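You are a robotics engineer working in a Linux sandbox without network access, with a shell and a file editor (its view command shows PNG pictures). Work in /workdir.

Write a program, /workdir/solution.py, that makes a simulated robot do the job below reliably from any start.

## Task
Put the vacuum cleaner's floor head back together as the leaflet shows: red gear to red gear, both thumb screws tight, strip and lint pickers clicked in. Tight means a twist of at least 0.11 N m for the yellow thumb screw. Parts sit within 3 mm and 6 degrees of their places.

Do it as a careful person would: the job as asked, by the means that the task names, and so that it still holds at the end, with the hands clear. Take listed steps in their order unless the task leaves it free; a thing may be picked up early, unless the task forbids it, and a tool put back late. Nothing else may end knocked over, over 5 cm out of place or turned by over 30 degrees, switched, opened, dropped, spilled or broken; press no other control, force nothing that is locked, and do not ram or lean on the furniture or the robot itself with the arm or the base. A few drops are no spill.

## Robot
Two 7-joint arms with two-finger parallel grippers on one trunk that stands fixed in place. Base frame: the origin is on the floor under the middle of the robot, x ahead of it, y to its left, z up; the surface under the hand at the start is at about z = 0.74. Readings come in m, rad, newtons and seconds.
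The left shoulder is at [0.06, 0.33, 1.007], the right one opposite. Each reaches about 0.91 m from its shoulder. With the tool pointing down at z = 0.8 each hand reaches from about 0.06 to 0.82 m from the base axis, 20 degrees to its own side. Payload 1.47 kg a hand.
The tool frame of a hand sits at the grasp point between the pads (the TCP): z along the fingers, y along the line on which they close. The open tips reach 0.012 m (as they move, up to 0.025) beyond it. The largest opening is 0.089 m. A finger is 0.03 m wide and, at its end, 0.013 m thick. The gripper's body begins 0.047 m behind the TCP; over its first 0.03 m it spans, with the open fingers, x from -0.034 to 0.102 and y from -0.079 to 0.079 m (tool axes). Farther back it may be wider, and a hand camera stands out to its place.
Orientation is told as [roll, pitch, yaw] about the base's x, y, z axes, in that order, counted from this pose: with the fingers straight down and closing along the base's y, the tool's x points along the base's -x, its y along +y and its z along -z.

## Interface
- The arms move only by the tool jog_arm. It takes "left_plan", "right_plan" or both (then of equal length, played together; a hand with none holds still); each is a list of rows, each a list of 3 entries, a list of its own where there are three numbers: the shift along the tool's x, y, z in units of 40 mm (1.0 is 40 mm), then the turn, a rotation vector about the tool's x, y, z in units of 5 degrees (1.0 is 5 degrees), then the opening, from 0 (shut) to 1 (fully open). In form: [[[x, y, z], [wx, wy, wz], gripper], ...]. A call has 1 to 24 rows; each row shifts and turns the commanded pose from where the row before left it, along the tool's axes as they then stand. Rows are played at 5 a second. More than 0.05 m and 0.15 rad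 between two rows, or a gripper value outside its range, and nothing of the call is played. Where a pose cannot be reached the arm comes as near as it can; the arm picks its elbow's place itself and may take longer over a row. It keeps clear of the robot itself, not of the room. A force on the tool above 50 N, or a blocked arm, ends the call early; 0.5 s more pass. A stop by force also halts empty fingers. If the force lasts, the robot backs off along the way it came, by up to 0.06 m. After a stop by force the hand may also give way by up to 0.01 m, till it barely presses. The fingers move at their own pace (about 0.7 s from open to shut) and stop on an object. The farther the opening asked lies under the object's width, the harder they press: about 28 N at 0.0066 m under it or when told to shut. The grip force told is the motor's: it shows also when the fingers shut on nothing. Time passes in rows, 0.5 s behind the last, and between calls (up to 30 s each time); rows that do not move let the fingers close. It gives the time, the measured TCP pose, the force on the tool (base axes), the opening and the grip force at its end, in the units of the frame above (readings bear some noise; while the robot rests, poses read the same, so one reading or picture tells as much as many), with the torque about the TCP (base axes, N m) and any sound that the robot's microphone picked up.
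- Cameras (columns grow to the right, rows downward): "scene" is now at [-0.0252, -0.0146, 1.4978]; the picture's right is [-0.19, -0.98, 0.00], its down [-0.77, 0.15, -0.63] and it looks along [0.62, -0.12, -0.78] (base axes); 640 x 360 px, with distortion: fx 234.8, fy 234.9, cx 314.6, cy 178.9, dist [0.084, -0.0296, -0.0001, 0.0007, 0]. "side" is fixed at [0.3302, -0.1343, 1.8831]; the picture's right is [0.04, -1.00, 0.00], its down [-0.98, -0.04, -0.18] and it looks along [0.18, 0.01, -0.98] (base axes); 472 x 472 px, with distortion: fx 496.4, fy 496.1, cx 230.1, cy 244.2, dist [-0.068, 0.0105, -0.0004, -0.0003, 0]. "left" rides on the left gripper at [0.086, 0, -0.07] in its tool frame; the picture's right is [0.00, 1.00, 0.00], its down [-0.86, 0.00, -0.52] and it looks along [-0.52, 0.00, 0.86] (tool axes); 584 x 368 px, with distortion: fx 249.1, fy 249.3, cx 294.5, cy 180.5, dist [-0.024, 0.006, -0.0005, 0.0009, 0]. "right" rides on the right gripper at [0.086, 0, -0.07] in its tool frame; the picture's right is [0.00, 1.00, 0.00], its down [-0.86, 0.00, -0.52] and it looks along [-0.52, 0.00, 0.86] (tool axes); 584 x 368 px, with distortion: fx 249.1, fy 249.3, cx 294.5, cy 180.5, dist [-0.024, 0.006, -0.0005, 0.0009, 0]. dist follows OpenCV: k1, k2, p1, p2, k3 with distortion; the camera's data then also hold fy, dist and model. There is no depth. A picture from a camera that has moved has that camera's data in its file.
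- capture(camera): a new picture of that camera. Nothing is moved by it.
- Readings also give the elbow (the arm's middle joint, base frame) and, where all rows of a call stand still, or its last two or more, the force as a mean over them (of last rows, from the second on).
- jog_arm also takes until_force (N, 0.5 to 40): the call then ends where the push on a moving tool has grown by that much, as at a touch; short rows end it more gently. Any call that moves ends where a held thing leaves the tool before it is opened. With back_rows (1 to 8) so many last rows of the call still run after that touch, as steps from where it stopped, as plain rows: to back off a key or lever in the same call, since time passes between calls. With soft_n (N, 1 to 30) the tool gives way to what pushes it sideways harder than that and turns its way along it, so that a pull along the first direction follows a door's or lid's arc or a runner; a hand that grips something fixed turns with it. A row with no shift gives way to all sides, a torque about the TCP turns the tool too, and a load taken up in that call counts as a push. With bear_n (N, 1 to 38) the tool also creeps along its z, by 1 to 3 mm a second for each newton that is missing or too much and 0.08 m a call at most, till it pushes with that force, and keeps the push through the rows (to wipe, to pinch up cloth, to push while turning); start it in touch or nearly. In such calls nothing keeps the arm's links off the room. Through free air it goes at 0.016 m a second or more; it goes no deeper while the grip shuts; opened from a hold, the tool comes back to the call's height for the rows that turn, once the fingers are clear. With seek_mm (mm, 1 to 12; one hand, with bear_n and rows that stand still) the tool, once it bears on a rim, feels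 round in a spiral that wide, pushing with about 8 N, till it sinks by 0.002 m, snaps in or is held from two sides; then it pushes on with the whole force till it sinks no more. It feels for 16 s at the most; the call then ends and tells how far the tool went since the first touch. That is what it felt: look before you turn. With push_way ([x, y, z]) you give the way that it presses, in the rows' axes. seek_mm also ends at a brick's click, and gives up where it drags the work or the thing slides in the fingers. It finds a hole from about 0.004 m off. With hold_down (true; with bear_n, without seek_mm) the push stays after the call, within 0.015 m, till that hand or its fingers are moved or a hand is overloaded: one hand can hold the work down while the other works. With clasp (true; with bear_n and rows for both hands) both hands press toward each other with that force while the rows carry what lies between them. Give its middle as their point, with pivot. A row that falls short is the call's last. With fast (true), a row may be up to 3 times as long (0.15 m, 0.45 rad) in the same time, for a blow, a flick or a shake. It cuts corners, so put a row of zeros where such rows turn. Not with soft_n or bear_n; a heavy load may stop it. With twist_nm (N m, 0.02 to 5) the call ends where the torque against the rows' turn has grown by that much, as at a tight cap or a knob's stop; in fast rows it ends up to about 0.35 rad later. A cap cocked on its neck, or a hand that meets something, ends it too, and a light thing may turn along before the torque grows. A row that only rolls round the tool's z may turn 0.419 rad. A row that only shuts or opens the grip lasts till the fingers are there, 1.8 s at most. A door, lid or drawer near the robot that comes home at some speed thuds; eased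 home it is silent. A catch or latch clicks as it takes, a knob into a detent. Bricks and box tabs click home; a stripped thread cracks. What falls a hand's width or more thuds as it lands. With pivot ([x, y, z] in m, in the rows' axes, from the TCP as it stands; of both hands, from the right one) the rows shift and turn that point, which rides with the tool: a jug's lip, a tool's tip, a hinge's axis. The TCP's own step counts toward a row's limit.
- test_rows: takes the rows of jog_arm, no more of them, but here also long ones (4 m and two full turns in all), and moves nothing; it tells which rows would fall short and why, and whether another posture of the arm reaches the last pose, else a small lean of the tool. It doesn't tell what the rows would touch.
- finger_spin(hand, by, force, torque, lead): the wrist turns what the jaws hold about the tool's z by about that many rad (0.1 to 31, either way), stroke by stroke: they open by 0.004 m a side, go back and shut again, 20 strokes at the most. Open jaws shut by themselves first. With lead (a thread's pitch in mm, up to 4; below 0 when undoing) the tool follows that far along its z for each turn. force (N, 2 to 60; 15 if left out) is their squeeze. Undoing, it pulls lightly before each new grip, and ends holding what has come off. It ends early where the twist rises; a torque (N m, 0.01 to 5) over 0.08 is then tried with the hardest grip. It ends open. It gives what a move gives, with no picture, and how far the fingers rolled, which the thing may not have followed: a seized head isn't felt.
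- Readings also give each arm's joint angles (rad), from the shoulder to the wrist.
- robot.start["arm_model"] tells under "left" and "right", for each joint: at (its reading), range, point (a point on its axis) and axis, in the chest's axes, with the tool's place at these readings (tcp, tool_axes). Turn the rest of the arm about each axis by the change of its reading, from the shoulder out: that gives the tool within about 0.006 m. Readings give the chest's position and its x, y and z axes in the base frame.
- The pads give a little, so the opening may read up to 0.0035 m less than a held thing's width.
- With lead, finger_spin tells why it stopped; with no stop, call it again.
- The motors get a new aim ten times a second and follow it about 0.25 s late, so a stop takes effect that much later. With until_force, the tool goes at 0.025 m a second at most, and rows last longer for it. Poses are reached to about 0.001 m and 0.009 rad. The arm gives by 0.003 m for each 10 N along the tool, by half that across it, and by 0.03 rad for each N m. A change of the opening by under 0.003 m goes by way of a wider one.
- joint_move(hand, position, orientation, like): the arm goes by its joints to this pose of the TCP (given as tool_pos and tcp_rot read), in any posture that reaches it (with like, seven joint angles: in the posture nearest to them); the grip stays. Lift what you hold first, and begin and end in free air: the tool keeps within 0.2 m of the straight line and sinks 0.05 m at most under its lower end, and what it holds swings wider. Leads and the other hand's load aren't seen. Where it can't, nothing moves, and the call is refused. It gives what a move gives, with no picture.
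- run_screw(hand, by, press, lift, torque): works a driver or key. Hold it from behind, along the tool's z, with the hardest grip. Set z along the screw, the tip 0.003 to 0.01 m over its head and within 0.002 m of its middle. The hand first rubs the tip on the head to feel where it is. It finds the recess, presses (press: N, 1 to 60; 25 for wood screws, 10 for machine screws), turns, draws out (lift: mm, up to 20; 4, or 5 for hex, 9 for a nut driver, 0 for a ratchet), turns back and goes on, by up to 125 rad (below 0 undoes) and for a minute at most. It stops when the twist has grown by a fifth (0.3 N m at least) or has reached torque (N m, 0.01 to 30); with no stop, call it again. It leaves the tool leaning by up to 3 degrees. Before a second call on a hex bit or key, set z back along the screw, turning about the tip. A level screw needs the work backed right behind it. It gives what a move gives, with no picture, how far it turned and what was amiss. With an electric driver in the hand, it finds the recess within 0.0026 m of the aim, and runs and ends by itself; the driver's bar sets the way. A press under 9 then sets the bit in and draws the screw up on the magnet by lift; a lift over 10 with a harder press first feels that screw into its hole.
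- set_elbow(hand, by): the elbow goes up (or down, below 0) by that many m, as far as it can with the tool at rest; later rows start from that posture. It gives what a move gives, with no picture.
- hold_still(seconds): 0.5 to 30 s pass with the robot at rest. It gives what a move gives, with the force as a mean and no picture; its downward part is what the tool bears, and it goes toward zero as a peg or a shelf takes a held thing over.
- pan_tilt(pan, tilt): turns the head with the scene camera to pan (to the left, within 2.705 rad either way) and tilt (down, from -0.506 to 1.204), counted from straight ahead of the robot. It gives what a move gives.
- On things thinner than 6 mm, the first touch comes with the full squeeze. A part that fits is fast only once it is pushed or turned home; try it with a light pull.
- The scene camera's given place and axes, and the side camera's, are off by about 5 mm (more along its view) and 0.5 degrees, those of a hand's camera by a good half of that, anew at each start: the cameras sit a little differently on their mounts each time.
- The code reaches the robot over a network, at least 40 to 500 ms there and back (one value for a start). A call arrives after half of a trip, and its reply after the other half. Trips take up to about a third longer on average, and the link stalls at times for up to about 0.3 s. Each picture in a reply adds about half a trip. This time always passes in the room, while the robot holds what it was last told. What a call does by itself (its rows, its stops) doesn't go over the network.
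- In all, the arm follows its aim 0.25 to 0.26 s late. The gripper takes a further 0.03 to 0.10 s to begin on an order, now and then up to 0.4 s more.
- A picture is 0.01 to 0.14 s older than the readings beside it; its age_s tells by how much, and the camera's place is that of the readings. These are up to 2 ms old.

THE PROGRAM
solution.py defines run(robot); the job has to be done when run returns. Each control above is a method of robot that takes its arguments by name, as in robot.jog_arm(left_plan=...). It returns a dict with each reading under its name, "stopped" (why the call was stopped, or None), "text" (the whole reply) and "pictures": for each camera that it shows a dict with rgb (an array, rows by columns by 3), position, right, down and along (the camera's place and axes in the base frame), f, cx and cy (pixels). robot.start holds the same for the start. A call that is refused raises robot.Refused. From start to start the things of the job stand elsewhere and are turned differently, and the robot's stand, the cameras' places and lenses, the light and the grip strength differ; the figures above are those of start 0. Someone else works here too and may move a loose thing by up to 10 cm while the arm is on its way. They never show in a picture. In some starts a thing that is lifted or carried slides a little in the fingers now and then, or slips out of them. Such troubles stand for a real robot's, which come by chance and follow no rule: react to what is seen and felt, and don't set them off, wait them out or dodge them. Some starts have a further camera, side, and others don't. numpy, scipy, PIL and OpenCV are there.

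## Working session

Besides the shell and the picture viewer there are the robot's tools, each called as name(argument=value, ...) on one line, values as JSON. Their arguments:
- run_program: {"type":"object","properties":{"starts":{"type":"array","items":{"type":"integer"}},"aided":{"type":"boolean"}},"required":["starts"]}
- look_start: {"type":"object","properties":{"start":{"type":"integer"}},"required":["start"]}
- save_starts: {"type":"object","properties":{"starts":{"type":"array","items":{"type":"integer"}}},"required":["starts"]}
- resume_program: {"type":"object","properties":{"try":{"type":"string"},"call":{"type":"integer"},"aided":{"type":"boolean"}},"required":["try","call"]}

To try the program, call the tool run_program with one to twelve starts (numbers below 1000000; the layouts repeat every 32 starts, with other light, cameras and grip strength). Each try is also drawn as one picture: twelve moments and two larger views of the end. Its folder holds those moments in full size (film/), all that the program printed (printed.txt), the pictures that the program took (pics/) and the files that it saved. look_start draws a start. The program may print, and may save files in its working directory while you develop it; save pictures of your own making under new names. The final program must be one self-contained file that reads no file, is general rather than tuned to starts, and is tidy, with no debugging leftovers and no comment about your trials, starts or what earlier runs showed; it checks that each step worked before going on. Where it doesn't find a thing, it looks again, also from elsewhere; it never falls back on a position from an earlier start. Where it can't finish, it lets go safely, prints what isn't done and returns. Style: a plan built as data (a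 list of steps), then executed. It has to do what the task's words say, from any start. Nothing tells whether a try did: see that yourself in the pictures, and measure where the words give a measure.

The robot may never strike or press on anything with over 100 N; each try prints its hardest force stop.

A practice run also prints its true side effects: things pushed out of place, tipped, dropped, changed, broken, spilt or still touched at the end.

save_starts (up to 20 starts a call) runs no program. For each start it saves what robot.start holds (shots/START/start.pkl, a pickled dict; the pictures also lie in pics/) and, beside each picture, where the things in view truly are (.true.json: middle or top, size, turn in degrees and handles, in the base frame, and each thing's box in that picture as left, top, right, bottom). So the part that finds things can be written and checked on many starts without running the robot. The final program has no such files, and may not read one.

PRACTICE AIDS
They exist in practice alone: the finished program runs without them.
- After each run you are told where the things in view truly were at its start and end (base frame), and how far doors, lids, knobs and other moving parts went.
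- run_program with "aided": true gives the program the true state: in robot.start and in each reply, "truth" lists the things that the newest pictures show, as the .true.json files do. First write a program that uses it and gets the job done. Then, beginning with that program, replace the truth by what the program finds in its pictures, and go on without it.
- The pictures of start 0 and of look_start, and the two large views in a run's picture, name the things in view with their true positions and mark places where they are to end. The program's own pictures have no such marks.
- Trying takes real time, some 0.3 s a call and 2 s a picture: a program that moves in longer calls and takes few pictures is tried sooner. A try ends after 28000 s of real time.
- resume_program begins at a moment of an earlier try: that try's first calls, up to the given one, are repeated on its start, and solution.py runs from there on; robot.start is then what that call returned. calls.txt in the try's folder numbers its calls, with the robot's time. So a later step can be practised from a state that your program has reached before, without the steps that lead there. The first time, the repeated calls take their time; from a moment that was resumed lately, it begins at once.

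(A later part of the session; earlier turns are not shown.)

```bash
cd /workdir && cat src/a_geom.py src/b_view.py src/c_parts.py
```

```text
"""Puts the vacuum cleaner's floor head together, in the order of its leaflet."""
import functools
import itertools
from collections import namedtuple

import cv2
import numpy as np
from scipy.ndimage import grey_dilation
from scipy.optimize import least_squares
from scipy.spatial import cKDTree
from scipy.spatial.transform import Rotation

MM = 1e-3
UP = np.array([0.0, 0.0, 1.0])


# ------------------------------------------------------------------ poses (4 x 4 matrices)

def pose(position=(0, 0, 0), turn=(0, 0, 0)):
    """A pose from a position (m) and a rotation vector (rad)."""
    out = np.eye(4)
    out[:3, :3] = Rotation.from_rotvec(turn).as_matrix()
    out[:3, 3] = position
    return out


def shift(x=0.0, y=0.0, z=0.0):
    """A shift in millimetres."""
    return pose(np.array([x, y, z], float) * MM)


def turn(x=0.0, y=0.0, z=0.0):
    """A turn given as a rotation vector in degrees."""
    return pose(turn=np.radians([x, y, z]))


def inverse(T):
    return np.linalg.inv(T)


def apply(T, points):
    return points @ T[:3, :3].T + T[:3, 3]


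def moved(T, by):
    """The pose shifted in the base frame (m)."""
    return pose(by) @ T


def raised(T, millimetres):
    return moved(T, UP * millimetres * MM)


def turn_of(T):
    return Rotation.from_matrix(T[:3, :3]).as_rotvec()


def yaw_of(T):
    return np.degrees(np.arctan2(T[1, 0], T[0, 0]))


def wrap(degrees, period=360.0):
    return (degrees + period / 2) % period - period / 2


def gap(A, B):
    """Distance (mm) and angle (degrees) between two poses."""
    return (np.linalg.norm(A[:3, 3] - B[:3, 3]) / MM,
            np.degrees(np.linalg.norm(turn_of(inverse(A) @ B))))


def agree(A, B, millimetres, degrees):
    distance, angle = gap(A, B)
    return distance < millimetres and angle < degrees


# ------------------------------------------------------------------ shapes

Solid = namedtuple('Solid', 'low high axis edges filled')


def box(x, y, z, edges=True):
    """A box between the given bounds (mm); without edges it only hides and obstructs."""
    bounds = np.sort(np.array([x, y, z], float), axis=1) * MM
    return Solid(bounds[:, 0], bounds[:, 1], None, edges, True)


def rod(axis, centre, radius, span, edges=True, filled=True):
    """A cylinder along a frame axis; centre holds the other two coordinates (mm)."""
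    bounds = [(c - radius, c + radius) for c in centre]
    bounds.insert(axis, span)
    return box(*bounds, edges)._replace(axis=axis, filled=filled)


def ring(axis, centre, radius, level):
    """The rim of a round hole."""
    return rod(axis, centre, radius, (level, level), filled=False)


def tray(x, y, z, wall):
    """Four walls round the opening |x| by |y|."""
    return [box((x[0] - wall, x[1] + wall), (y[0] - wall, y[0]), z),
            box((x[0] - wall, x[1] + wall), (y[1], y[1] + wall), z),
            box((x[0] - wall, x[0]), y, z), box((x[1], x[1] + wall), y, z)]


def fork(x, y, half, slot, z, seat):
    """An upright with a notch in its top."""
    return [box(x, (y - half, y + half), (z[0], seat)),
            box(x, (y - half, y - slot), (seat, z[1])), box(x, (y + slot, y + half), (seat, z[1]))]


def crosses(points, eye, middle, half, axis=None):
    """Which of the lines from the points to the eye pass through a box, or a cylinder within it."""
    start, way = ((points - middle) / half).T.copy(), ((eye - points) / half).T.copy() + 1e-12
    t1, t2 = (-1 - start) / way, (1 - start) / way
    enter, leave = np.minimum(t1, t2).max(axis=0), np.maximum(t1, t2).min(axis=0)
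    if axis is not None:
        s, w = np.delete(start, axis, axis=0), np.delete(way, axis, axis=0)
        a, b = (w * w).sum(axis=0), (s * w).sum(axis=0)
        root = np.sqrt(np.maximum(b * b - a * ((s * s).sum(axis=0) - 1), 0))
        enter, leave = np.maximum(enter, (-b - root) / a), np.minimum(leave, (-b + root) / a)
    return (leave > np.maximum(enter, 0)) & (enter < 1)


class Shape:
    """A union of boxes and cylinders with points sampled along its edges."""

    def __init__(self, solids, pitch=2.0):
        self.solids = solids
        self.pitch = pitch * MM
        self.middle = np.array([(s.low + s.high) / 2 for s in solids])
        self.half = np.array([(s.high - s.low) / 2 for s in solids])
        self.low = (self.middle - self.half).min(axis=0)
        self.high = (self.middle + self.half).max(axis=0)
        self.centre = (self.low + self.high) / 2
        self.index, self.unit, self.tangent = self._sample_edges()
        self.points = self.middle[self.index] + self.unit * self.half[self.index]

    def _spread(self, length):
        count = max(1, int(round(length / self.pitch)))
        return (np.arange(count) + 0.5) / count * 2 - 1

    def _sample_edges(self):
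        rows = [np.zeros((0, 7))]
        for i, solid in enumerate(self.solids):
            if not solid.edges:
                continue
            for axis in range(3) if solid.axis is None else [solid.axis]:
                a, b = (axis + 1) % 3, (axis + 2) % 3
                for side_a, side_b in itertools.product((-1, 1), repeat=2):
                    if solid.axis is None:
                        along = self._spread(2 * self.half[i, axis])
                        unit = np.zeros((len(along), 3))
                        unit[:, axis], unit[:, a], unit[:, b] = along, side_a, side_b
                        tangent, first, second = (np.eye(3)[[k] * len(along)] for k in (axis, a, b))
                    elif solid.filled or side_a > 0:
                        angle = (self._spread(np.pi * self.half[i, a]) + side_b) * np.pi / 2
                        first = np.zeros((len(angle), 3))
                        first[:, a], first[:, b] = np.cos(angle), np.sin(angle)
                        second = np.eye(3)[[axis] * len(angle)]
                        unit, tangent = first + side_a * second, np.cross(second, first)
                    else:
                        continue
                    points = self.middle[i] + unit * self.half[i]
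                    q = [self.holds(points + 2e-5 * (m * first + n * second))
                         for m, n in ((1, 1), (1, -1), (-1, -1), (-1, 1))]
                    sharp = (np.sum(q, axis=0) % 2 == 1) | (not solid.filled)
                    rows.append(np.c_[np.full(len(unit), i), unit, tangent][sharp])
        rows = np.vstack(rows)
        return rows[:, 0].astype(int), rows[:, 1:4], rows[:, 4:]

    def holds(self, points, margin=0.0):
        """Which of the points lie within the shape grown by the margin."""
        inside = np.zeros(len(points), bool)
        for solid, middle, half in zip(self.solids, self.middle, self.half):
            if solid.filled:
                unit = (points - middle) / np.maximum(half + margin, 1e-9)
                within = (np.abs(unit) <= 1).all(axis=1)
                if solid.axis is not None:
                    within &= (np.delete(unit, solid.axis, axis=1) ** 2).sum(axis=1) <= 1
                inside |= within
        return inside

    def lowest(self, where):
        """The height of the shape's lowest point in this pose."""
        return apply(where, self.points)[:, 2].min()

    def hides(self, points, eye, margin=-3e-5):
        """Which of the points the shape, grown by the margin, hides from the eye."""
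        hidden = np.zeros(len(points), bool)
        rest = np.flatnonzero(crosses(points, eye, self.centre, (self.high - self.low) / 2 + margin))
        for solid, middle, half in zip(self.solids, self.middle, self.half):
            if solid.filled and len(rest):
                met = crosses(points[rest], eye, middle, half + margin, solid.axis)
                hidden[rest[met]] = True
                rest = rest[~met]
        return hidden

    def samples(self, eye):
        """Solid numbers, unit coordinates and tangents of edges and of outlines of cylinders."""
        index, unit, tangent = [self.index], [self.unit], [self.tangent]
        for i, solid in enumerate(self.solids):
            if solid.axis is None or not (solid.edges and solid.filled):
                continue
            axis = np.eye(3)[solid.axis]
            toward = (eye - self.middle[i]) * (1 - axis)
            ratio = self.half[i, solid.axis - 1] / max(np.linalg.norm(toward), 1e-9)
            if ratio < 0.9:
                toward /= np.linalg.norm(toward)
                along = self._spread(2 * self.half[i, solid.axis])[:, None] * axis
                for side in (-1, 1):
                    unit.append(along + ratio * toward
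                                + side * np.sqrt(1 - ratio ** 2) * np.cross(axis, toward))
                    index.append(np.full(len(along), i))
                    tangent.append(np.tile(axis, (len(along), 1)))
        return np.concatenate(index), np.vstack(unit), np.vstack(tangent)

    def edges(self, eye):
        """Points and tangents of the edges that show from the eye."""
        index, unit, tangent = self.samples(eye)
        points = self.middle[index] + unit * self.half[index]
        seen = ~self.hides(points, eye)
        return points[seen], tangent[seen]


# ------------------------------------------------------------------ the hand

FULL_OPENING = 89.0
TOOL_DOWN = turn(y=180)
CAMERA = shift(86.35, 0, -70.05) @ turn(y=-31.22) @ turn(z=90)


def tip_reach(opening):
    """How far (mm) the finger tips stand beyond the TCP at this opening (mm)."""
    return float(np.sqrt(55.0 ** 2 - (opening / 2 - 9.0) ** 2) - 30.0)


@functools.lru_cache(maxsize=None)
def hand_shape(opening):
    """Fingers, their links, the gripper's body, its camera and the wrist, in the tool frame."""
    tip, inner = tip_reach(opening), opening / 2
    solids = [box((-36, 36), (-50, 50), (-260, -47)), box((36, 104), (-26, 26), (-130, -47))]
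    for side in (-1, 1):
        solids += [box((-15, 15), (side * inner, side * (inner + 13)), (tip - 40, tip)),
                   box((-18, 18), (side * inner, side * (inner + 35)), (-70, tip - 36))]
    return Shape(solids, 4.0)


@functools.lru_cache(maxsize=None)
def hand_in_view(opening):
    """The part of the hand that its own camera sees."""
    solids = hand_shape(opening).solids
    return Shape([solid._replace(edges=False) for solid in solids[:1] + solids[2:]])


# ------------------------------------------------------------------ pictures

TONES = np.array([[0.25, 0.5, 0.25], [1, 0, -1], [-0.5, 1, -0.5]], np.float32)   # bright, warm, green
COLOURS = {   # bounds of the three tones, as logarithms of their ratios to the table's wood
    'wood': ((-9, 9), (-0.12, 0.2), (-0.04, 0.04)),
    'blue': ((-9, 9), (-9, -0.44), (-0.15, 0.1)),
    'grey': ((-0.65, 9), (-0.42, -0.18), (-0.09, -0.016)),
    'mint': ((-0.65, 9), (-0.42, -0.15), (-0.016, 0.06)),
    'white': ((-0.5, 9), (-0.26, -0.09), (-0.06, 0.0)),
    'dark': ((-9, -0.5), (-0.5, -0.05), (-0.12, 0.08)),
    'ink': ((-9, -0.6), (-9, 9), (-9, 9)),
    'blank': ((-0.55, 9), (-9, 9), (-9, 9)),
    'red': ((-9, 9), (0.1, 9), (-9, -0.15)),
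    'yellow': ((-9, 9), (0.3, 9), (0.08, 9))}
COLOUR_BLUR = np.array([0.2, 0.06, 0.015], np.float32)


class Lens:
    """What is learnt about one camera: how it sits on its mount and how it renders the wood."""

    def __init__(self):
        self.mount = np.eye(4)
        self.wood = np.zeros(3, np.float32)

    def learn_wood(self, views, table):
        grid = np.mgrid[0.4:0.8:0.01, -0.6:0.4:0.01, table:table + 1].reshape(3, -1).T
        tones = np.vstack([view.read(view.tones, view.project(grid[view.clear(grid)])) for view in views])
        self.wood = np.percentile(tones, 70, axis=0)
        for _ in range(5):
            self.wood = np.median(tones[np.abs(tones - self.wood)[:, 1] < 0.12], axis=0)


class View:
    """A picture from a hand's camera, with the camera's model."""

    def __init__(self, picture, lens, tool, opening):
        self.rgb = np.asarray(picture['rgb'])
        self.focal = np.array([picture['f'], picture.get('fy', picture['f'])], float)
        self.centre = np.array([picture['cx'], picture['cy']], float)
        self.dist = np.array(picture.get('dist', np.zeros(5)), float)
        self.lens, self.tool, self.hand = lens, tool, hand_in_view(min(round(opening), FULL_OPENING))
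        light = cv2.GaussianBlur(self.rgb.astype(np.float32), (0, 0), 0.6) + 12.0
        self.levels, self.tones = light @ TONES.T, np.log(light) @ TONES.T
        self.tones[..., 0] -= np.percentile(self.tones[::4, ::4, 0], 75)
        self.shares, self.past_hand = {}, None

    @property
    def camera(self):
        return self.tool @ CAMERA @ self.lens.mount

    def share(self, colour):
        """An image that is 1 where the picture has this colour and 0 where it has not."""
        if colour not in self.shares:
            low, high = np.array(COLOURS[colour], np.float32).T + self.lens.wood
            within = np.minimum(self.tones - low, high - self.tones) / COLOUR_BLUR
            self.shares[colour] = np.clip(within.min(axis=2) + 0.5, 0, 1).astype(np.float32)
        return self.shares[colour]

    def pixels(self, points):
        """Pixels of points given in the camera's frame."""
        depth = np.maximum(points[..., 2], 1e-3)
        x, y = np.clip(points[..., 0] / depth, -2, 2), np.clip(points[..., 1] / depth, -2, 2)
        k1, k2, p1, p2, k3 = self.dist
        r = x * x + y * y
        bounded = np.minimum(r, 2.5)
        radial = 1 + bounded * (k1 + bounded * (k2 + bounded * k3))
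        return np.stack([x * radial + 2 * p1 * x * y + p2 * (r + 2 * x * x),
                         y * radial + 2 * p2 * x * y + p1 * (r + 2 * y * y)], -1) * self.focal + self.centre

    def project(self, points):
        return self.pixels(apply(inverse(self.camera), points))

    def on_plane(self, pixels, height):
        """Where the rays through these pixels meet the level plane at this height."""
        matrix = np.array([[self.focal[0], 0, self.centre[0]], [0, self.focal[1], self.centre[1]], [0, 0, 1]])
        flat = cv2.undistortPoints(np.asarray(pixels, float).reshape(-1, 1, 2), matrix, self.dist)[:, 0]
        camera = self.camera
        rays = np.c_[flat, np.ones(len(flat))] @ camera[:3, :3].T
        return camera[:3, 3] + rays * ((height - camera[2, 3]) / np.minimum(rays[:, 2:], -1e-3))

    def within(self, pixels, border=3):
        rows, columns = self.rgb.shape[:2]
        return ((pixels >= border) & (pixels < (columns - 1 - border, rows - 1 - border))).all(axis=-1)

    def clear(self, points, others=()):
        """Which points are in the picture and hidden by neither the hand nor the other things."""
        eye = self.camera[:3, 3]
        free = self.within(self.project(points))
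        for shape, where in [(self.hand, self.tool), *others]:
            back = inverse(where)
            free[free] = ~shape.hides(apply(back, points[free]), apply(back, eye), 0.8 * MM)
        return free

    def open_to(self, height, others=()):
        """An image, a quarter as wide, that is 1 where nothing hides the plane at this height."""
        if others or self.past_hand is None:
            rows, columns = self.rgb.shape[:2]
            coarse = np.mgrid[0:rows:4, 0:columns:4][::-1].transpose(1, 2, 0)
            clear = self.clear(self.on_plane(coarse, height), others).reshape(coarse.shape[:2])
            clear = cv2.erode(clear.astype(np.float32), np.ones((3, 3)))
            if others:
                return clear
            self.past_hand = clear
        return self.past_hand

    def read(self, image, pixels):
        """The image's values at these pixels, between pixels too."""
        flat = pixels.reshape(-1, 2).astype(np.float32)
        padded = np.resize(flat, (len(flat) // 512 + 1, 512, 2)) if len(flat) else np.zeros((1, 1, 2), np.float32)
        values = cv2.remap(image, padded, None, cv2.INTER_CUBIC, borderMode=cv2.BORDER_REPLICATE)
        return values.reshape((-1,) + image.shape[2:])[:len(flat)].reshape(pixels.shape[:-1] + image.shape[2:])

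    def edges(self, shape, where, others=()):
        """Visible edge points of a shape (in its own frame), their pixels and their normals."""
        points, tangents = shape.edges(apply(inverse(where), self.camera[:3, 3]))
        free = self.clear(apply(where, points), others)
        points, tangents = points[free], tangents[free]
        pixels = self.project(apply(where, points))
        along = self.project(apply(where, points + 1e-4 * tangents)) - pixels
        along /= np.maximum(np.linalg.norm(along, axis=1, keepdims=True), 1e-9)
        return points, pixels, np.c_[-along[:, 1], along[:, 0]]

    def steps(self, pixels, normals, reach):
        """Offsets along the normals and the strength of each step in tone or hue that lies there."""
        offsets = np.arange(-np.ceil(reach) - 1.5, np.ceil(reach) + 1.6, 0.5)
        line = pixels[:, None] + offsets[:, None] * normals[:, None]
        along = np.c_[normals[:, 1], -normals[:, 0]][:, None]
        profile = sum(self.read(self.levels, line + k * along) for k in (-1, 0, 1)) / 3
        slope = np.linalg.norm((profile[:, 2:] - profile[:, :-2]) * (1.0, 1.5, 1.5), axis=2)
        before, middle, after = slope[:, :-2], slope[:, 1:-1], slope[:, 2:]
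        bend = np.minimum(before - 2 * middle + after, -1e-9)
        return (offsets[2:-2] + np.clip(0.25 * (before - after) / bend, -0.25, 0.25),
                middle * (middle >= before) * (middle > after) / profile[:, 2:-2, 0])

    def nearest_steps(self, pixels, normals, reach):
        """Offset and strength of the best step along each normal."""
        offsets, strength = self.steps(pixels, normals, reach)
        best = np.arange(len(pixels)), (np.sqrt(strength) * np.exp(-(offsets / reach) ** 2)).argmax(axis=1)
        return offsets[best], strength[best]


# ------------------------------------------------------------------ the things (mm, own frames)

SIDES = (-1, 1)
SOCKET, FORKS, BOSS, POCKET = (117.0, -36.5), (55.0, 41.45), (111.0, 41.45), (21.4, 41.45)
RIM, FLOOR, DECK, CHANNEL = 34.0, 4.5, 10.0, 2.4


def wheel_forks(x, y, z, seat):
    return [solid for s in SIDES for solid in fork((x + s * 8.7, x + s * 13.6), y, 7.9, 3.65, z, seat)]


def housing_shape():
    solids = [box((-135, 135), (-70.1, 70.1), (0, FLOOR)), *tray((-131.75, 131.75), (-66.85, 66.85), (FLOOR, RIM), 3.25),
              box((-131.75, 89.8), (-2.45, 0.45), (FLOOR, RIM)), rod(0, (-10, 21), 10, (94, 104)),
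              box((92, 126), (5, 26), (FLOOR, 28), False), rod(1, (0, 18), 16, (70.1, 130)),
              box((-133, 133), (-74, -70.1), (4, 20), False)]
    for s in SIDES:
        x, y = s * SOCKET[0], SOCKET[1]
        solids += tray((x - 7.4, x + 7.4), (y - 12.4, y + 12.4), (FLOOR, 15.7), 2.95)
        solids += [rod(2, (s * BOSS[0], BOSS[1]), 8.1, (FLOOR, RIM)), ring(2, (s * BOSS[0], BOSS[1]), 3.0, RIM)]
        solids += wheel_forks(s * FORKS[0], FORKS[1], (FLOOR, RIM), 27.2)
    return Shape(solids, 3.0)


def plate_shape():
    z = (7.2, DECK)
    solids = [box((-135, 135), y, z) for y in ((-70.3, -58.4), (-14.6, 19.6), (63.35, 70.3))]
    solids += [box(x, (-58.4, -14.6), z) for x in ((-135, -105.3), (107.3, 135))]
    solids += [box(x, (19.6, 63.35), z) for x in ((-135, -65), (-45.1, 45.1), (65, 135))]
    solids += tray((-100.6, 100.6), (CHANNEL - 2.7, CHANNEL + 2.7), (DECK, 17.7), 3.0)
    for s in SIDES:
        x, y = s * POCKET[0], POCKET[1]
        solids += tray((x - 17.7, x + 17.7), (y - 6.75, y + 6.75), (DECK, 13), 1.4)
        solids += [ring(2, (s * BOSS[0], BOSS[1]), 3.7, DECK), box((s * 135, s * 138.4), (-24, 24), (0, DECK))]
        solids += [box((s * 86, s * 116), (t * 70.3, t * 73.2), (0, 8.5)) for t in SIDES]
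    return Shape(solids, 3.0)


def stand_shape():
    solids = [box((-139.5, 139.5), (-44.5, 44.5), (0, 5))]
    for s in SIDES:
        solids += fork((s * 111, s * 119), 22.2, 9, 4.6, (5, 33), 26)
        solids += [box((s * 62, s * 78), (-29.6 + t * 2.6, -29.6 + t * 5.6), (5, 11.5), False) for t in SIDES]
    return Shape(solids, 3.0)


def holder_shape():
    solids = [box((-69.5, 69.5), (-51.6, 51.6), (0, 4.7))]
    for s in SIDES:
        solids += [rod(2, (s * 35, -33.7), 7.9, (4.7, 21)), ring(2, (s * 35, -33.7), 3.3, 21)]
        solids += wheel_forks(s * 35, 24, (4.7, 31), 25)
    return Shape(solids, 2.5)


def leaflet_shape():
    drawn = [((-201, 201), (10, 186)), ((-201, 0), (10, 98)), ((0, 100), (98, 186)), ((100, 201), (98, 186)),
             ((-201, -100), (98, 186)), ((56, 148), (14, 63)), ((66, 138), (17, 32))]
    return Shape([box((-211, 211), (2.5, 300), (-0.2, 0)), box((-210, 210), (3, 299), (-3, -0.2), False),
                  box((-210, 210), (90, 299), (-170, -3), False),
                  *(box(x, y, (0.1, 0.1))._replace(filled=False) for x, y in drawn)], 8.0)


Kind = namedtuple('Kind', 'name count shape paint alike rests')
HALF_TURN = (np.eye(4), turn(z=180))
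ROLLED = tuple(turn(x=angle) for angle in range(0, 360, 10))
ANY_YAW = tuple(turn(z=angle) for angle in range(0, 360, 15))
UPRIGHT = np.eye(4)


def patch(x, y, z):
    """All points (m) with these coordinates (mm)."""
    return np.array(list(itertools.product(x, y, z)), float) * MM


HOUSING = Kind('housing', 1, housing_shape(),
               [('blue', patch((-120, -60, 0, 60), (-60, -30, 20, 60), [14])), ('dark', patch([0], (90, 115), [18]))],
               [UPRIGHT], [UPRIGHT])
STAND = Kind('roller stand', 1, stand_shape(),
             [('mint', patch((-130, -60, 0, 60, 130), (-40, -10), [4]))], [UPRIGHT], [UPRIGHT])
HOLDER = Kind('wheel holder', 1, holder_shape(),
              [('mint', patch((-60, 0, 60), (-42, 0, 42), [4]))], [UPRIGHT], [UPRIGHT])
LEAFLET = Kind('leaflet', 1, leaflet_shape(),
               [('ink', np.vstack([patch((75, 100, 125), [25], [0]), patch([101], [74], [0]),
                                   np.array([(-135, 54, 0), (-110, 45, 0), (-85, 36, 0), (-86, 85, 0)]) * MM])),
                ('blank', np.vstack([patch((-172, -30, 42, 162), (25, 65), [0]), patch((75, 125), [76], [0]),
                                     np.array([(-140, 22, 0), (-110, 14, 0), (-58, 85, 0)]) * MM]))],
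               [UPRIGHT], [turn(x=62)])
BLOCK = Kind('bearing block', 2, Shape(fork((-6.9, 6.9), 0, 11.85, 4.65, (0.3, 29.7), 19.9), 1.0),
             [('white', np.vstack([patch((-3, 3), (-8.2, 8.2), (0.3, 29.7)), patch((-6.9, 6.9), (-8, 0, 8), (4, 14)),
                                  patch([0], (-11.85, 11.85), (5, 15, 25))]))], HALF_TURN, [UPRIGHT])
ROLLER = Kind('brush roller', 1,
              Shape([rod(0, (0, 0), 14.7, (-103.9, 92.5)), rod(0, (0, 0), 14.8, (94, 103.9)),
                     rod(0, (0, 0), 4.8, (-108.9, 108.9)), rod(0, (0, 0), 3.9, (-121.8, -108.9)),
                     rod(0, (0, 0), 3.0, (108.9, 121.8))], 2.0),
              [('dark', patch(range(-90, 80, 20), [0], [0])), ('red', patch([99], (-10, 0, 10), (0, 10)))],
              ROLLED, [UPRIGHT])
WHEEL = Kind('wheel', 2,
             Shape([rod(0, (0, 0), 19.9, (-5.1, 5.1)), rod(0, (0, 0), 10.9, (-7.05, 7.05)),
                    rod(0, (0, 0), 2.9, (-13.2, 13.2))], 1.5),
             [('grey', patch([0], (-12, 0, 12), [15]))], [a @ b for a in HALF_TURN for b in ROLLED], [UPRIGHT])
PLATE = Kind('sole plate', 1, plate_shape(),
             [('grey', patch((-122, -85, 85, 122), (-64, 16, 62), [9]))], [UPRIGHT], [UPRIGHT])
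SCREW = Kind('thumb screw', 2, Shape([rod(2, (0, 0), 11.2, (14, 23.8)), rod(2, (0, 0), 2.8, (0.4, 14))], 1.0),
             [('yellow', patch((-5, 5), (-5, 5), [21]))], ANY_YAW, [UPRIGHT])
STRIP = Kind('rubber strip', 1, Shape([box((-99.8, 99.8), (-1.95, 1.95), (0, 17.6))], 2.0),
             [('dark', patch(range(-90, 91, 20), [0], [13]))],
             [a @ b for a in HALF_TURN for b in (UPRIGHT, shift(z=17.6) @ turn(x=180))], [UPRIGHT])
PICKER = Kind('lint picker', 2,
              Shape([box((-16.8, 16.8), (-5.75, 5.75), (0.4, 10)), box((-16.2, 16.2), (-5, 5), (10, 14))], 1.0),
              [('red', patch((-11, 0, 11), [0], (5, 9)))], HALF_TURN, [UPRIGHT])

PARTS = {kind.name: kind for kind in (BLOCK, ROLLER, WHEEL, PLATE, SCREW, STRIP, PICKER)}
NESTS = {   # places on the stands that are made for a kind of part
    ROLLER.name: (STAND, [shift(0, 22.2, 30) @ half for half in HALF_TURN]),
    STRIP.name: (STAND, [shift(0, -29.6, 5)]),
    WHEEL.name: (HOLDER, [shift(s * 35, 24, 28) for s in SIDES]),
    SCREW.name: (HOLDER, [shift(s * 35, -33.7, 6) for s in SIDES])}
```

```bash
cd /workdir && cat src/d_arm.py src/e_fit.py
```

```text
# ------------------------------------------------------------------ moving an arm

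class Trouble(Exception):
    """A step went otherwise than planned."""


class Stuck(Exception):
    """There is no use in trying again."""


def attempt(action, *arguments):
    """Whether the action went through without trouble."""
    try:
        action(*arguments)
        return True
    except Trouble as trouble:
        print(f'  {trouble}')
        return False


WRIST_BEHIND, WRIST_ASIDE, ARM_LENGTH = 0.247, 0.076, 0.640
GIVE = np.array([0.15, 0.15, 0.3]) * MM   # how far the arm yields to a newton, along the tool's axes


def tool_pose(position, yaw=0.0, pitch=0.0, roll=0.0):
    """A tool pose; with no pitch and roll the fingers point down."""
    return pose(position) @ turn(z=yaw) @ turn(x=roll, y=pitch) @ TOOL_DOWN


def yaw_and_lean(T):
    """Splits a tool's orientation into its yaw and a lean about a level axis (degrees)."""
    x, y, z, w = Rotation.from_matrix((T @ TOOL_DOWN)[:3, :3]).as_quat()
    yaw = wrap(np.degrees(2 * np.arctan2(z, w)))
    return yaw, np.degrees(turn_of(turn(z=-yaw) @ T @ TOOL_DOWN))[:2]


def backed(T, millimetres):
    """The tool pose drawn back along its fingers."""
    return T @ shift(z=-millimetres)


class Arm:
    """One arm with its gripper and camera."""

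    def __init__(self, robot, side):
        self.robot, self.side = robot, side
        self.reply = robot.start
        self.shoulder = (np.array(robot.start['chest position']) + np.array(robot.start['chest axes']).T
                         @ robot.start['arm_model'][side]['point'][0])
        self.aim, self.doubt = self.pose, 1.0
        self.lens = Lens()
        self.asked = min(self.opening, FULL_OPENING)
        self.load = None
        self.heard = ''
        self.shunned = []   # poses that proved out of reach or obstructed

    # -- readings

    def reading(self, name):
        return self.reply[f'{self.side}_{name}']

    @property
    def pose(self):
        return (pose(self.reading('tool_pos'), Rotation.from_euler('xyz', self.reading('tcp_rot')).as_rotvec())
                @ TOOL_DOWN)

    @property
    def opening(self):
        return self.reading('grip_width') / MM

    @property
    def joints(self):
        return np.degrees(self.reading('joint angles'))

    @property
    def wound(self):
        """Whether the upper arm has turned so far that its joints limit the reach."""
        return abs(self.joints[2]) > 60

    @property
    def force(self):
        return np.array(self.reply.get(f'{self.side}_mean force', self.reading('force')))

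    def carried(self, opening=0.0):
        """The hand, opened at least so far, and its load, each with its pose in the tool frame."""
        hand = hand_shape(round(max(self.opening, opening))), np.eye(4)
        return [hand] + ([(self.load.kind.shape, self.load.held)] if self.load else [])

    def hiding(self):
        """The load, if there is one, as a thing that hides others."""
        return [(self.load.kind.shape, self.pose @ self.load.held)] if self.load else []

    def call(self, name, **arguments):
        self.reply = getattr(self.robot, name)(**arguments)
        self.heard += ' '.join(line for line in self.reply['text'].splitlines() if line.startswith('heard'))
        return self.reply

    def resync(self):
        """After a call that ended by itself, the aim is known only from the readings."""
        here = self.pose
        self.aim, self.doubt = here @ pose(-GIVE * (self.force @ here[:3, :3])), 1.0

    def look(self):
        """A picture from the hand's camera at rest."""
        self.play([self.aim] * 2)
        picture = self.robot.capture(camera=self.side)['pictures'][self.side]
        return View(picture, self.lens, self.pose, self.opening + (3 if self.load else 0))

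    # -- reach

    def overreach(self, T):
        """By how much (m) the wrist would be too far from the shoulder."""
        flange = T[:3, 3] - WRIST_BEHIND * T[:3, 2] - self.shoulder
        axial = flange @ T[:3, 2]
        return np.hypot(axial, np.linalg.norm(flange - axial * T[:3, 2]) - WRIST_ASIDE) - ARM_LENGTH

    def drawn_in(self, T):
        """The pose, drawn level toward the shoulder as far as the reach demands."""
        inward = (self.shoulder - T[:3, 3]) * (1, 1, 0)
        for _ in range(4):
            T = moved(T, inward / np.linalg.norm(inward) * max(self.overreach(T), 0))
        return T

    def wrist_spins(self, goal):
        """The two changes of yaw that lead to the goal, each with its bother, the lesser first."""
        change = wrap(yaw_and_lean(goal)[0] - yaw_and_lean(self.aim)[0])
        here, there = (np.degrees(np.arctan2(*(T[:3, 3] - self.shoulder)[1::-1])) for T in (self.aim, goal))
        model = self.robot.start['arm_model'][self.side]
        sense = np.sign(np.dot(model['axis'][6], model['tool_axes'][2]))
        low, high = np.degrees(model['range'][6])
        joint = self.joints[6] - (low + high) / 2

        def bother(spin):
            spare = (high - low) / 2 - abs(joint - sense * (spin - there + here))
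            return abs(spin) + 15 * max(25 - spare, 0)

        return sorted((bother(spin), spin) for spin in (change, change - np.copysign(360, change)))

    # -- rows

    @staticmethod
    def line(start, goal, step=40.0, spin=None):
        """Poses along the straight way, about step (mm) apart; spin is the change of yaw."""
        (yaw, lean), (last_yaw, last_lean) = yaw_and_lean(start), yaw_and_lean(goal)
        spin = wrap(last_yaw - yaw) if spin is None else spin
        count = int(np.ceil(max(gap(start, goal)[0] / step,
                                np.hypot(spin, np.linalg.norm(last_lean - lean)) / 8.0) - 1e-6))
        return [tool_pose(start[:3, 3] + t * (goal[:3, 3] - start[:3, 3]), yaw + t * spin,
                          *(lean + t * (last_lean - lean))[::-1]) for t in np.arange(1, count + 1) / count]

    def _rows(self, aims):
        steps = [inverse(a) @ b for a, b in zip([self.aim] + aims, aims)]
        return [[(s[:3, 3] / 0.04).tolist(), (np.degrees(turn_of(s)) / 5).tolist(), self.asked / FULL_OPENING]
                for s in steps]

    def play(self, aims, **options):
        """Plays the aims as rows. Returns why it was stopped, or None."""
        aims = [T for a, b in zip([self.aim] + aims, aims) for T in self.line(a, b, 48.0)[:-1] + [b]]
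        for first in range(0, len(aims), 24):
            chunk = aims[first:first + 24]
            moving = gap(self.aim, chunk[-1])[0] > 1.0
            reply = self.call('jog_arm', **{f'{self.side}_plan': self._rows(chunk)}, **options)
            self.aim = chunk[-1]
            distance, angle = gap(self.aim, self.pose)
            if reply['stopped'] or 'bear_n' in options or 'soft_n' in options or distance > 8 or angle > 2:
                self.resync()
            elif moving:
                self._learn_aim(distance)
            if reply['stopped']:
                return reply['stopped']
        return None

    def _learn_aim(self, distance):
        if (distance < 2.5 or self.doubt > 0.3) and np.linalg.norm(self.force) < 2.5:
            gain = self.doubt / (self.doubt + 0.5)
            error = inverse(self.aim) @ self.pose
            self.aim = self.aim @ pose(gain * error[:3, 3], gain * turn_of(error))
            self.doubt = self.doubt * (1 - gain) + 0.01

    def move(self, goal, step=40.0, **options):
        """Goes straight to the goal. Returns why it was stopped, or None."""
        return self.play(self.line(self.aim, goal, step), **options)

    def can_follow(self, aims):
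        aims = aims[::-1][::(len(aims) - 1) // 24 + 1][::-1]
        try:
            return 'would fall short' not in self.robot.test_rows(**{f'{self.side}_plan': self._rows(aims)})['text']
        except self.robot.Refused:
            return False

    def raise_elbow(self):
        """Left to itself, the upper arm would wind up till a joint is at its end."""
        if abs(self.joints[2]) > 20:
            self.call('set_elbow', hand=self.side, by=0.3)
            self.resync()

    def swing(self, goal, joints):
        """Goes, if it can, by the joints to a goal in free air, in the posture nearest to these angles (degrees)."""
        try:
            self.call('joint_move', hand=self.side, position=goal[:3, 3].tolist(), like=np.radians(joints).tolist(),
                      orientation=Rotation.from_matrix((goal @ TOOL_DOWN)[:3, :3]).as_euler('xyz').tolist())
            self.resync()
        except self.robot.Refused:
            note('NO SWING', _f(self.joints))  #dev
            pass

    def settle(self, goal, within=0.3, tries=3):
        """Corrects the tool's place until its reading is level with the goal within so many mm."""
        self.move(goal, 10.0)
        for _ in range(tries):
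            error = goal[:3, 3] - self.pose[:3, 3]
            if np.linalg.norm(error[:2]) < within * MM and abs(error[2]) < 2 * within * MM + 0.3 * MM:
                break
            self.play([moved(self.aim, 0.7 * error)])
            note('      settle', _f(error * 1e3), _f((goal[:3, 3] - self.pose[:3, 3]) * 1e3))  #dev

    def bear(self, force, seconds=1.0, **options):
        """Pushes straight down with this force (N)."""
        self.play([self.aim] * round(5 * seconds), bear_n=force, push_way=(-self.aim[2, :3]).tolist(), **options)

    def ease(self):
        """Pushes only lightly, so that nothing is pulled out again."""
        excess = max(1 - 3.0 / max(np.linalg.norm(self.force), 1e-6), 0)
        self.move(moved(self.aim, excess * (self.pose[:3, 3] - self.aim[:3, 3])))

    def grip(self, opening):
        """Sets the fingers to this opening (mm) and waits for them."""
        self.asked = float(np.clip(opening, 0, FULL_OPENING))
        self.play([self.aim])
        return self.opening


def viewpoint(target, distance, yaw=0.0, slant=31.2):
    """The tool pose whose camera looks at the target from this far, slanting from the vertical."""
    camera = tool_pose((0, 0, 0), yaw, 31.2 - slant) @ CAMERA
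    camera[:3, 3] = target - distance * camera[:3, 2]
    return camera @ inverse(CAMERA)


# ------------------------------------------------------------------ fitting shapes to pictures

Fit = namedtuple('Fit', 'pose score')
FINE = (2.5, 1.8, 1.4, 1.2)
ON_TABLE = (8, 8, 0, 0, 0, 5)
LOCK_REACH = 24


def nudge(x):
    """The pose of six numbers: millimetres and degrees."""
    return shift(*x[:3]) @ turn(*x[3:6])


def solve_edges(sightings, spread, reaches, start=0.0):
    """Finds the numbers x that lay the edges of sightings(x) on the steps in the pictures.

    sightings(x) lists (view, shape, pose, other things); spread is how far each number may be
    from zero. Returns x and the share of the edges that the pictures bear out.
    """
    spread = np.array(spread, float)
    free, x, score = np.flatnonzero(spread), np.zeros(len(spread)) + start, 0.0
    for reach in reaches:
        found = []
        for view, shape, where, others in sightings(x):
            points, pixels, normals = view.edges(shape, where, others)
            offset, strength = view.nearest_steps(pixels, normals, reach)
            found.append((points, pixels + offset[:, None] * normals, normals, strength))
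        strength = np.concatenate([f[3] for f in found])
        if len(strength) < 12:
            return x, 0.0

        def misfit(numbers):
            return np.concatenate([((view.project(apply(where, points)) - steps) * normals).sum(axis=1)
                                   for (view, _, where, _), (points, steps, normals, _)
                                   in zip(sightings(numbers), found)])

        base = misfit(x)
        slopes = np.array([(misfit(x + 0.01 * np.eye(len(x))[k]) - base) / 0.01 for k in free]).T
        trust, hold = np.clip((strength - 0.015) / 0.08, 0, 1), 1.0 / spread[free] ** 2
        change = np.zeros(len(free))
        for _ in range(8):
            weight = trust / (1 + ((base + slopes @ change) / max(0.3, reach / 5)) ** 2)
            change = np.linalg.solve(slopes.T @ (slopes * weight[:, None]) + np.diag(hold),
                                     -slopes.T @ (weight * base) - hold * x[free])
        x[free] += change
        score = float(np.mean(np.clip((strength - 0.02) / 0.1, 0, 1) * np.exp(-((base + slopes @ change) / 0.9) ** 2)))
    sightings(x)
    return x, score


def lock_on(views, shape, placed, spread, others):
    """Searches a grid within the spread for the x at which placed(x) suits the pictures best."""
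    free = np.argsort(spread)[-3:]
    free = free[np.array(spread)[free] > 0]
    slopes, support = [], []
    for view in views:
        points, pixels, normals = view.edges(shape, placed(np.zeros(6)), others)
        points, pixels, normals = (a[::len(points) * len(views) // 450 + 1] for a in (points, pixels, normals))
        slopes.append(np.array([((view.project(apply(placed(0.01 * np.eye(6)[k]), points)) - pixels)
                                 * normals).sum(axis=1) / 0.01 for k in free]).T)
        strength = np.clip((view.steps(pixels, normals, LOCK_REACH)[1] - 0.02) / 0.1, 0, 1)
        support.append(grey_dilation(strength, structure=[[-0.6, -0.25, -0.05, 0, -0.05, -0.25, -0.6]]))
    slopes, support = np.vstack(slopes), np.pad(np.vstack(support), ((0, 0), (1, 1)))
    x, reach = np.zeros(6), np.array(spread, float)[free]
    if len(slopes) >= 12:
        counts = np.clip(reach * np.percentile(np.abs(slopes), 90, axis=0) / 1.2, 1, 11).astype(int)
        grid = np.array(list(itertools.product(*(np.linspace(-1, 1, 2 * n + 1) for n in counts))))
        offsets = (grid * reach @ slopes.T).astype(np.float32)
        columns = np.clip(2 * offsets + support.shape[1] / 2, 0, support.shape[1] - 1).astype(np.int16)
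        merit = support[np.arange(len(slopes)), columns].mean(axis=1) - 0.01 * (grid ** 2).sum(axis=1)
        x[free] = grid[merit.argmax()] * reach
    return x


def fit(views, shape, guess, spread=ON_TABLE, others=(), frame=None):
    """Refines a thing's pose; the spread counts in the frame (level, at the thing, if not given)."""
    frame = pose(guess[:3, 3]) if frame is None else frame
    inner = inverse(frame) @ guess

    def placed(x):
        return frame @ nudge(x) @ inner

    start = lock_on(views, shape, placed, spread, others)
    x, score = solve_edges(lambda n: [(view, shape, placed(n), others) for view in views], spread, FINE, start)
    return Fit(placed(x), score)


def fit_mount(views, shape, guess, spread):
    """Learns how the views' camera sits on its mount from one thing; spread is that of its pose."""
    lens = views[0].lens
    lens.mount = np.eye(4)
    spread = np.array(tuple(spread) + (3, 3, 3, 0.5, 0.5, 0.5))
    seen = []
    for view in views:
        rough = fit([view], shape, guess, (10, 10, 0, 0, 0, 3)).pose
        single = fit([view], shape, rough, (4, 4, 5, 1, 1, 1))
        points = view.edges(shape, single.pose)[0][::10]
        if single.score > 0.5:
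            seen.append((view, points, view.project(apply(single.pose, points))))

    def sightings(x):
        lens.mount = nudge(x[6:])
        return [(view, shape, guess @ nudge(x[:6]), ()) for view in views]

    def misfit(shares):
        where = sightings(shares * spread)[0][2]
        return np.concatenate([(view.project(apply(where, points)) - pixels).ravel()
                               for view, points, pixels in seen] + [shares])

    start = least_squares(misfit, np.zeros(12), loss='soft_l1').x * spread
    x, score = solve_edges(sightings, spread, FINE, start)
    return Fit(guess @ nudge(x[:6]), score)
```

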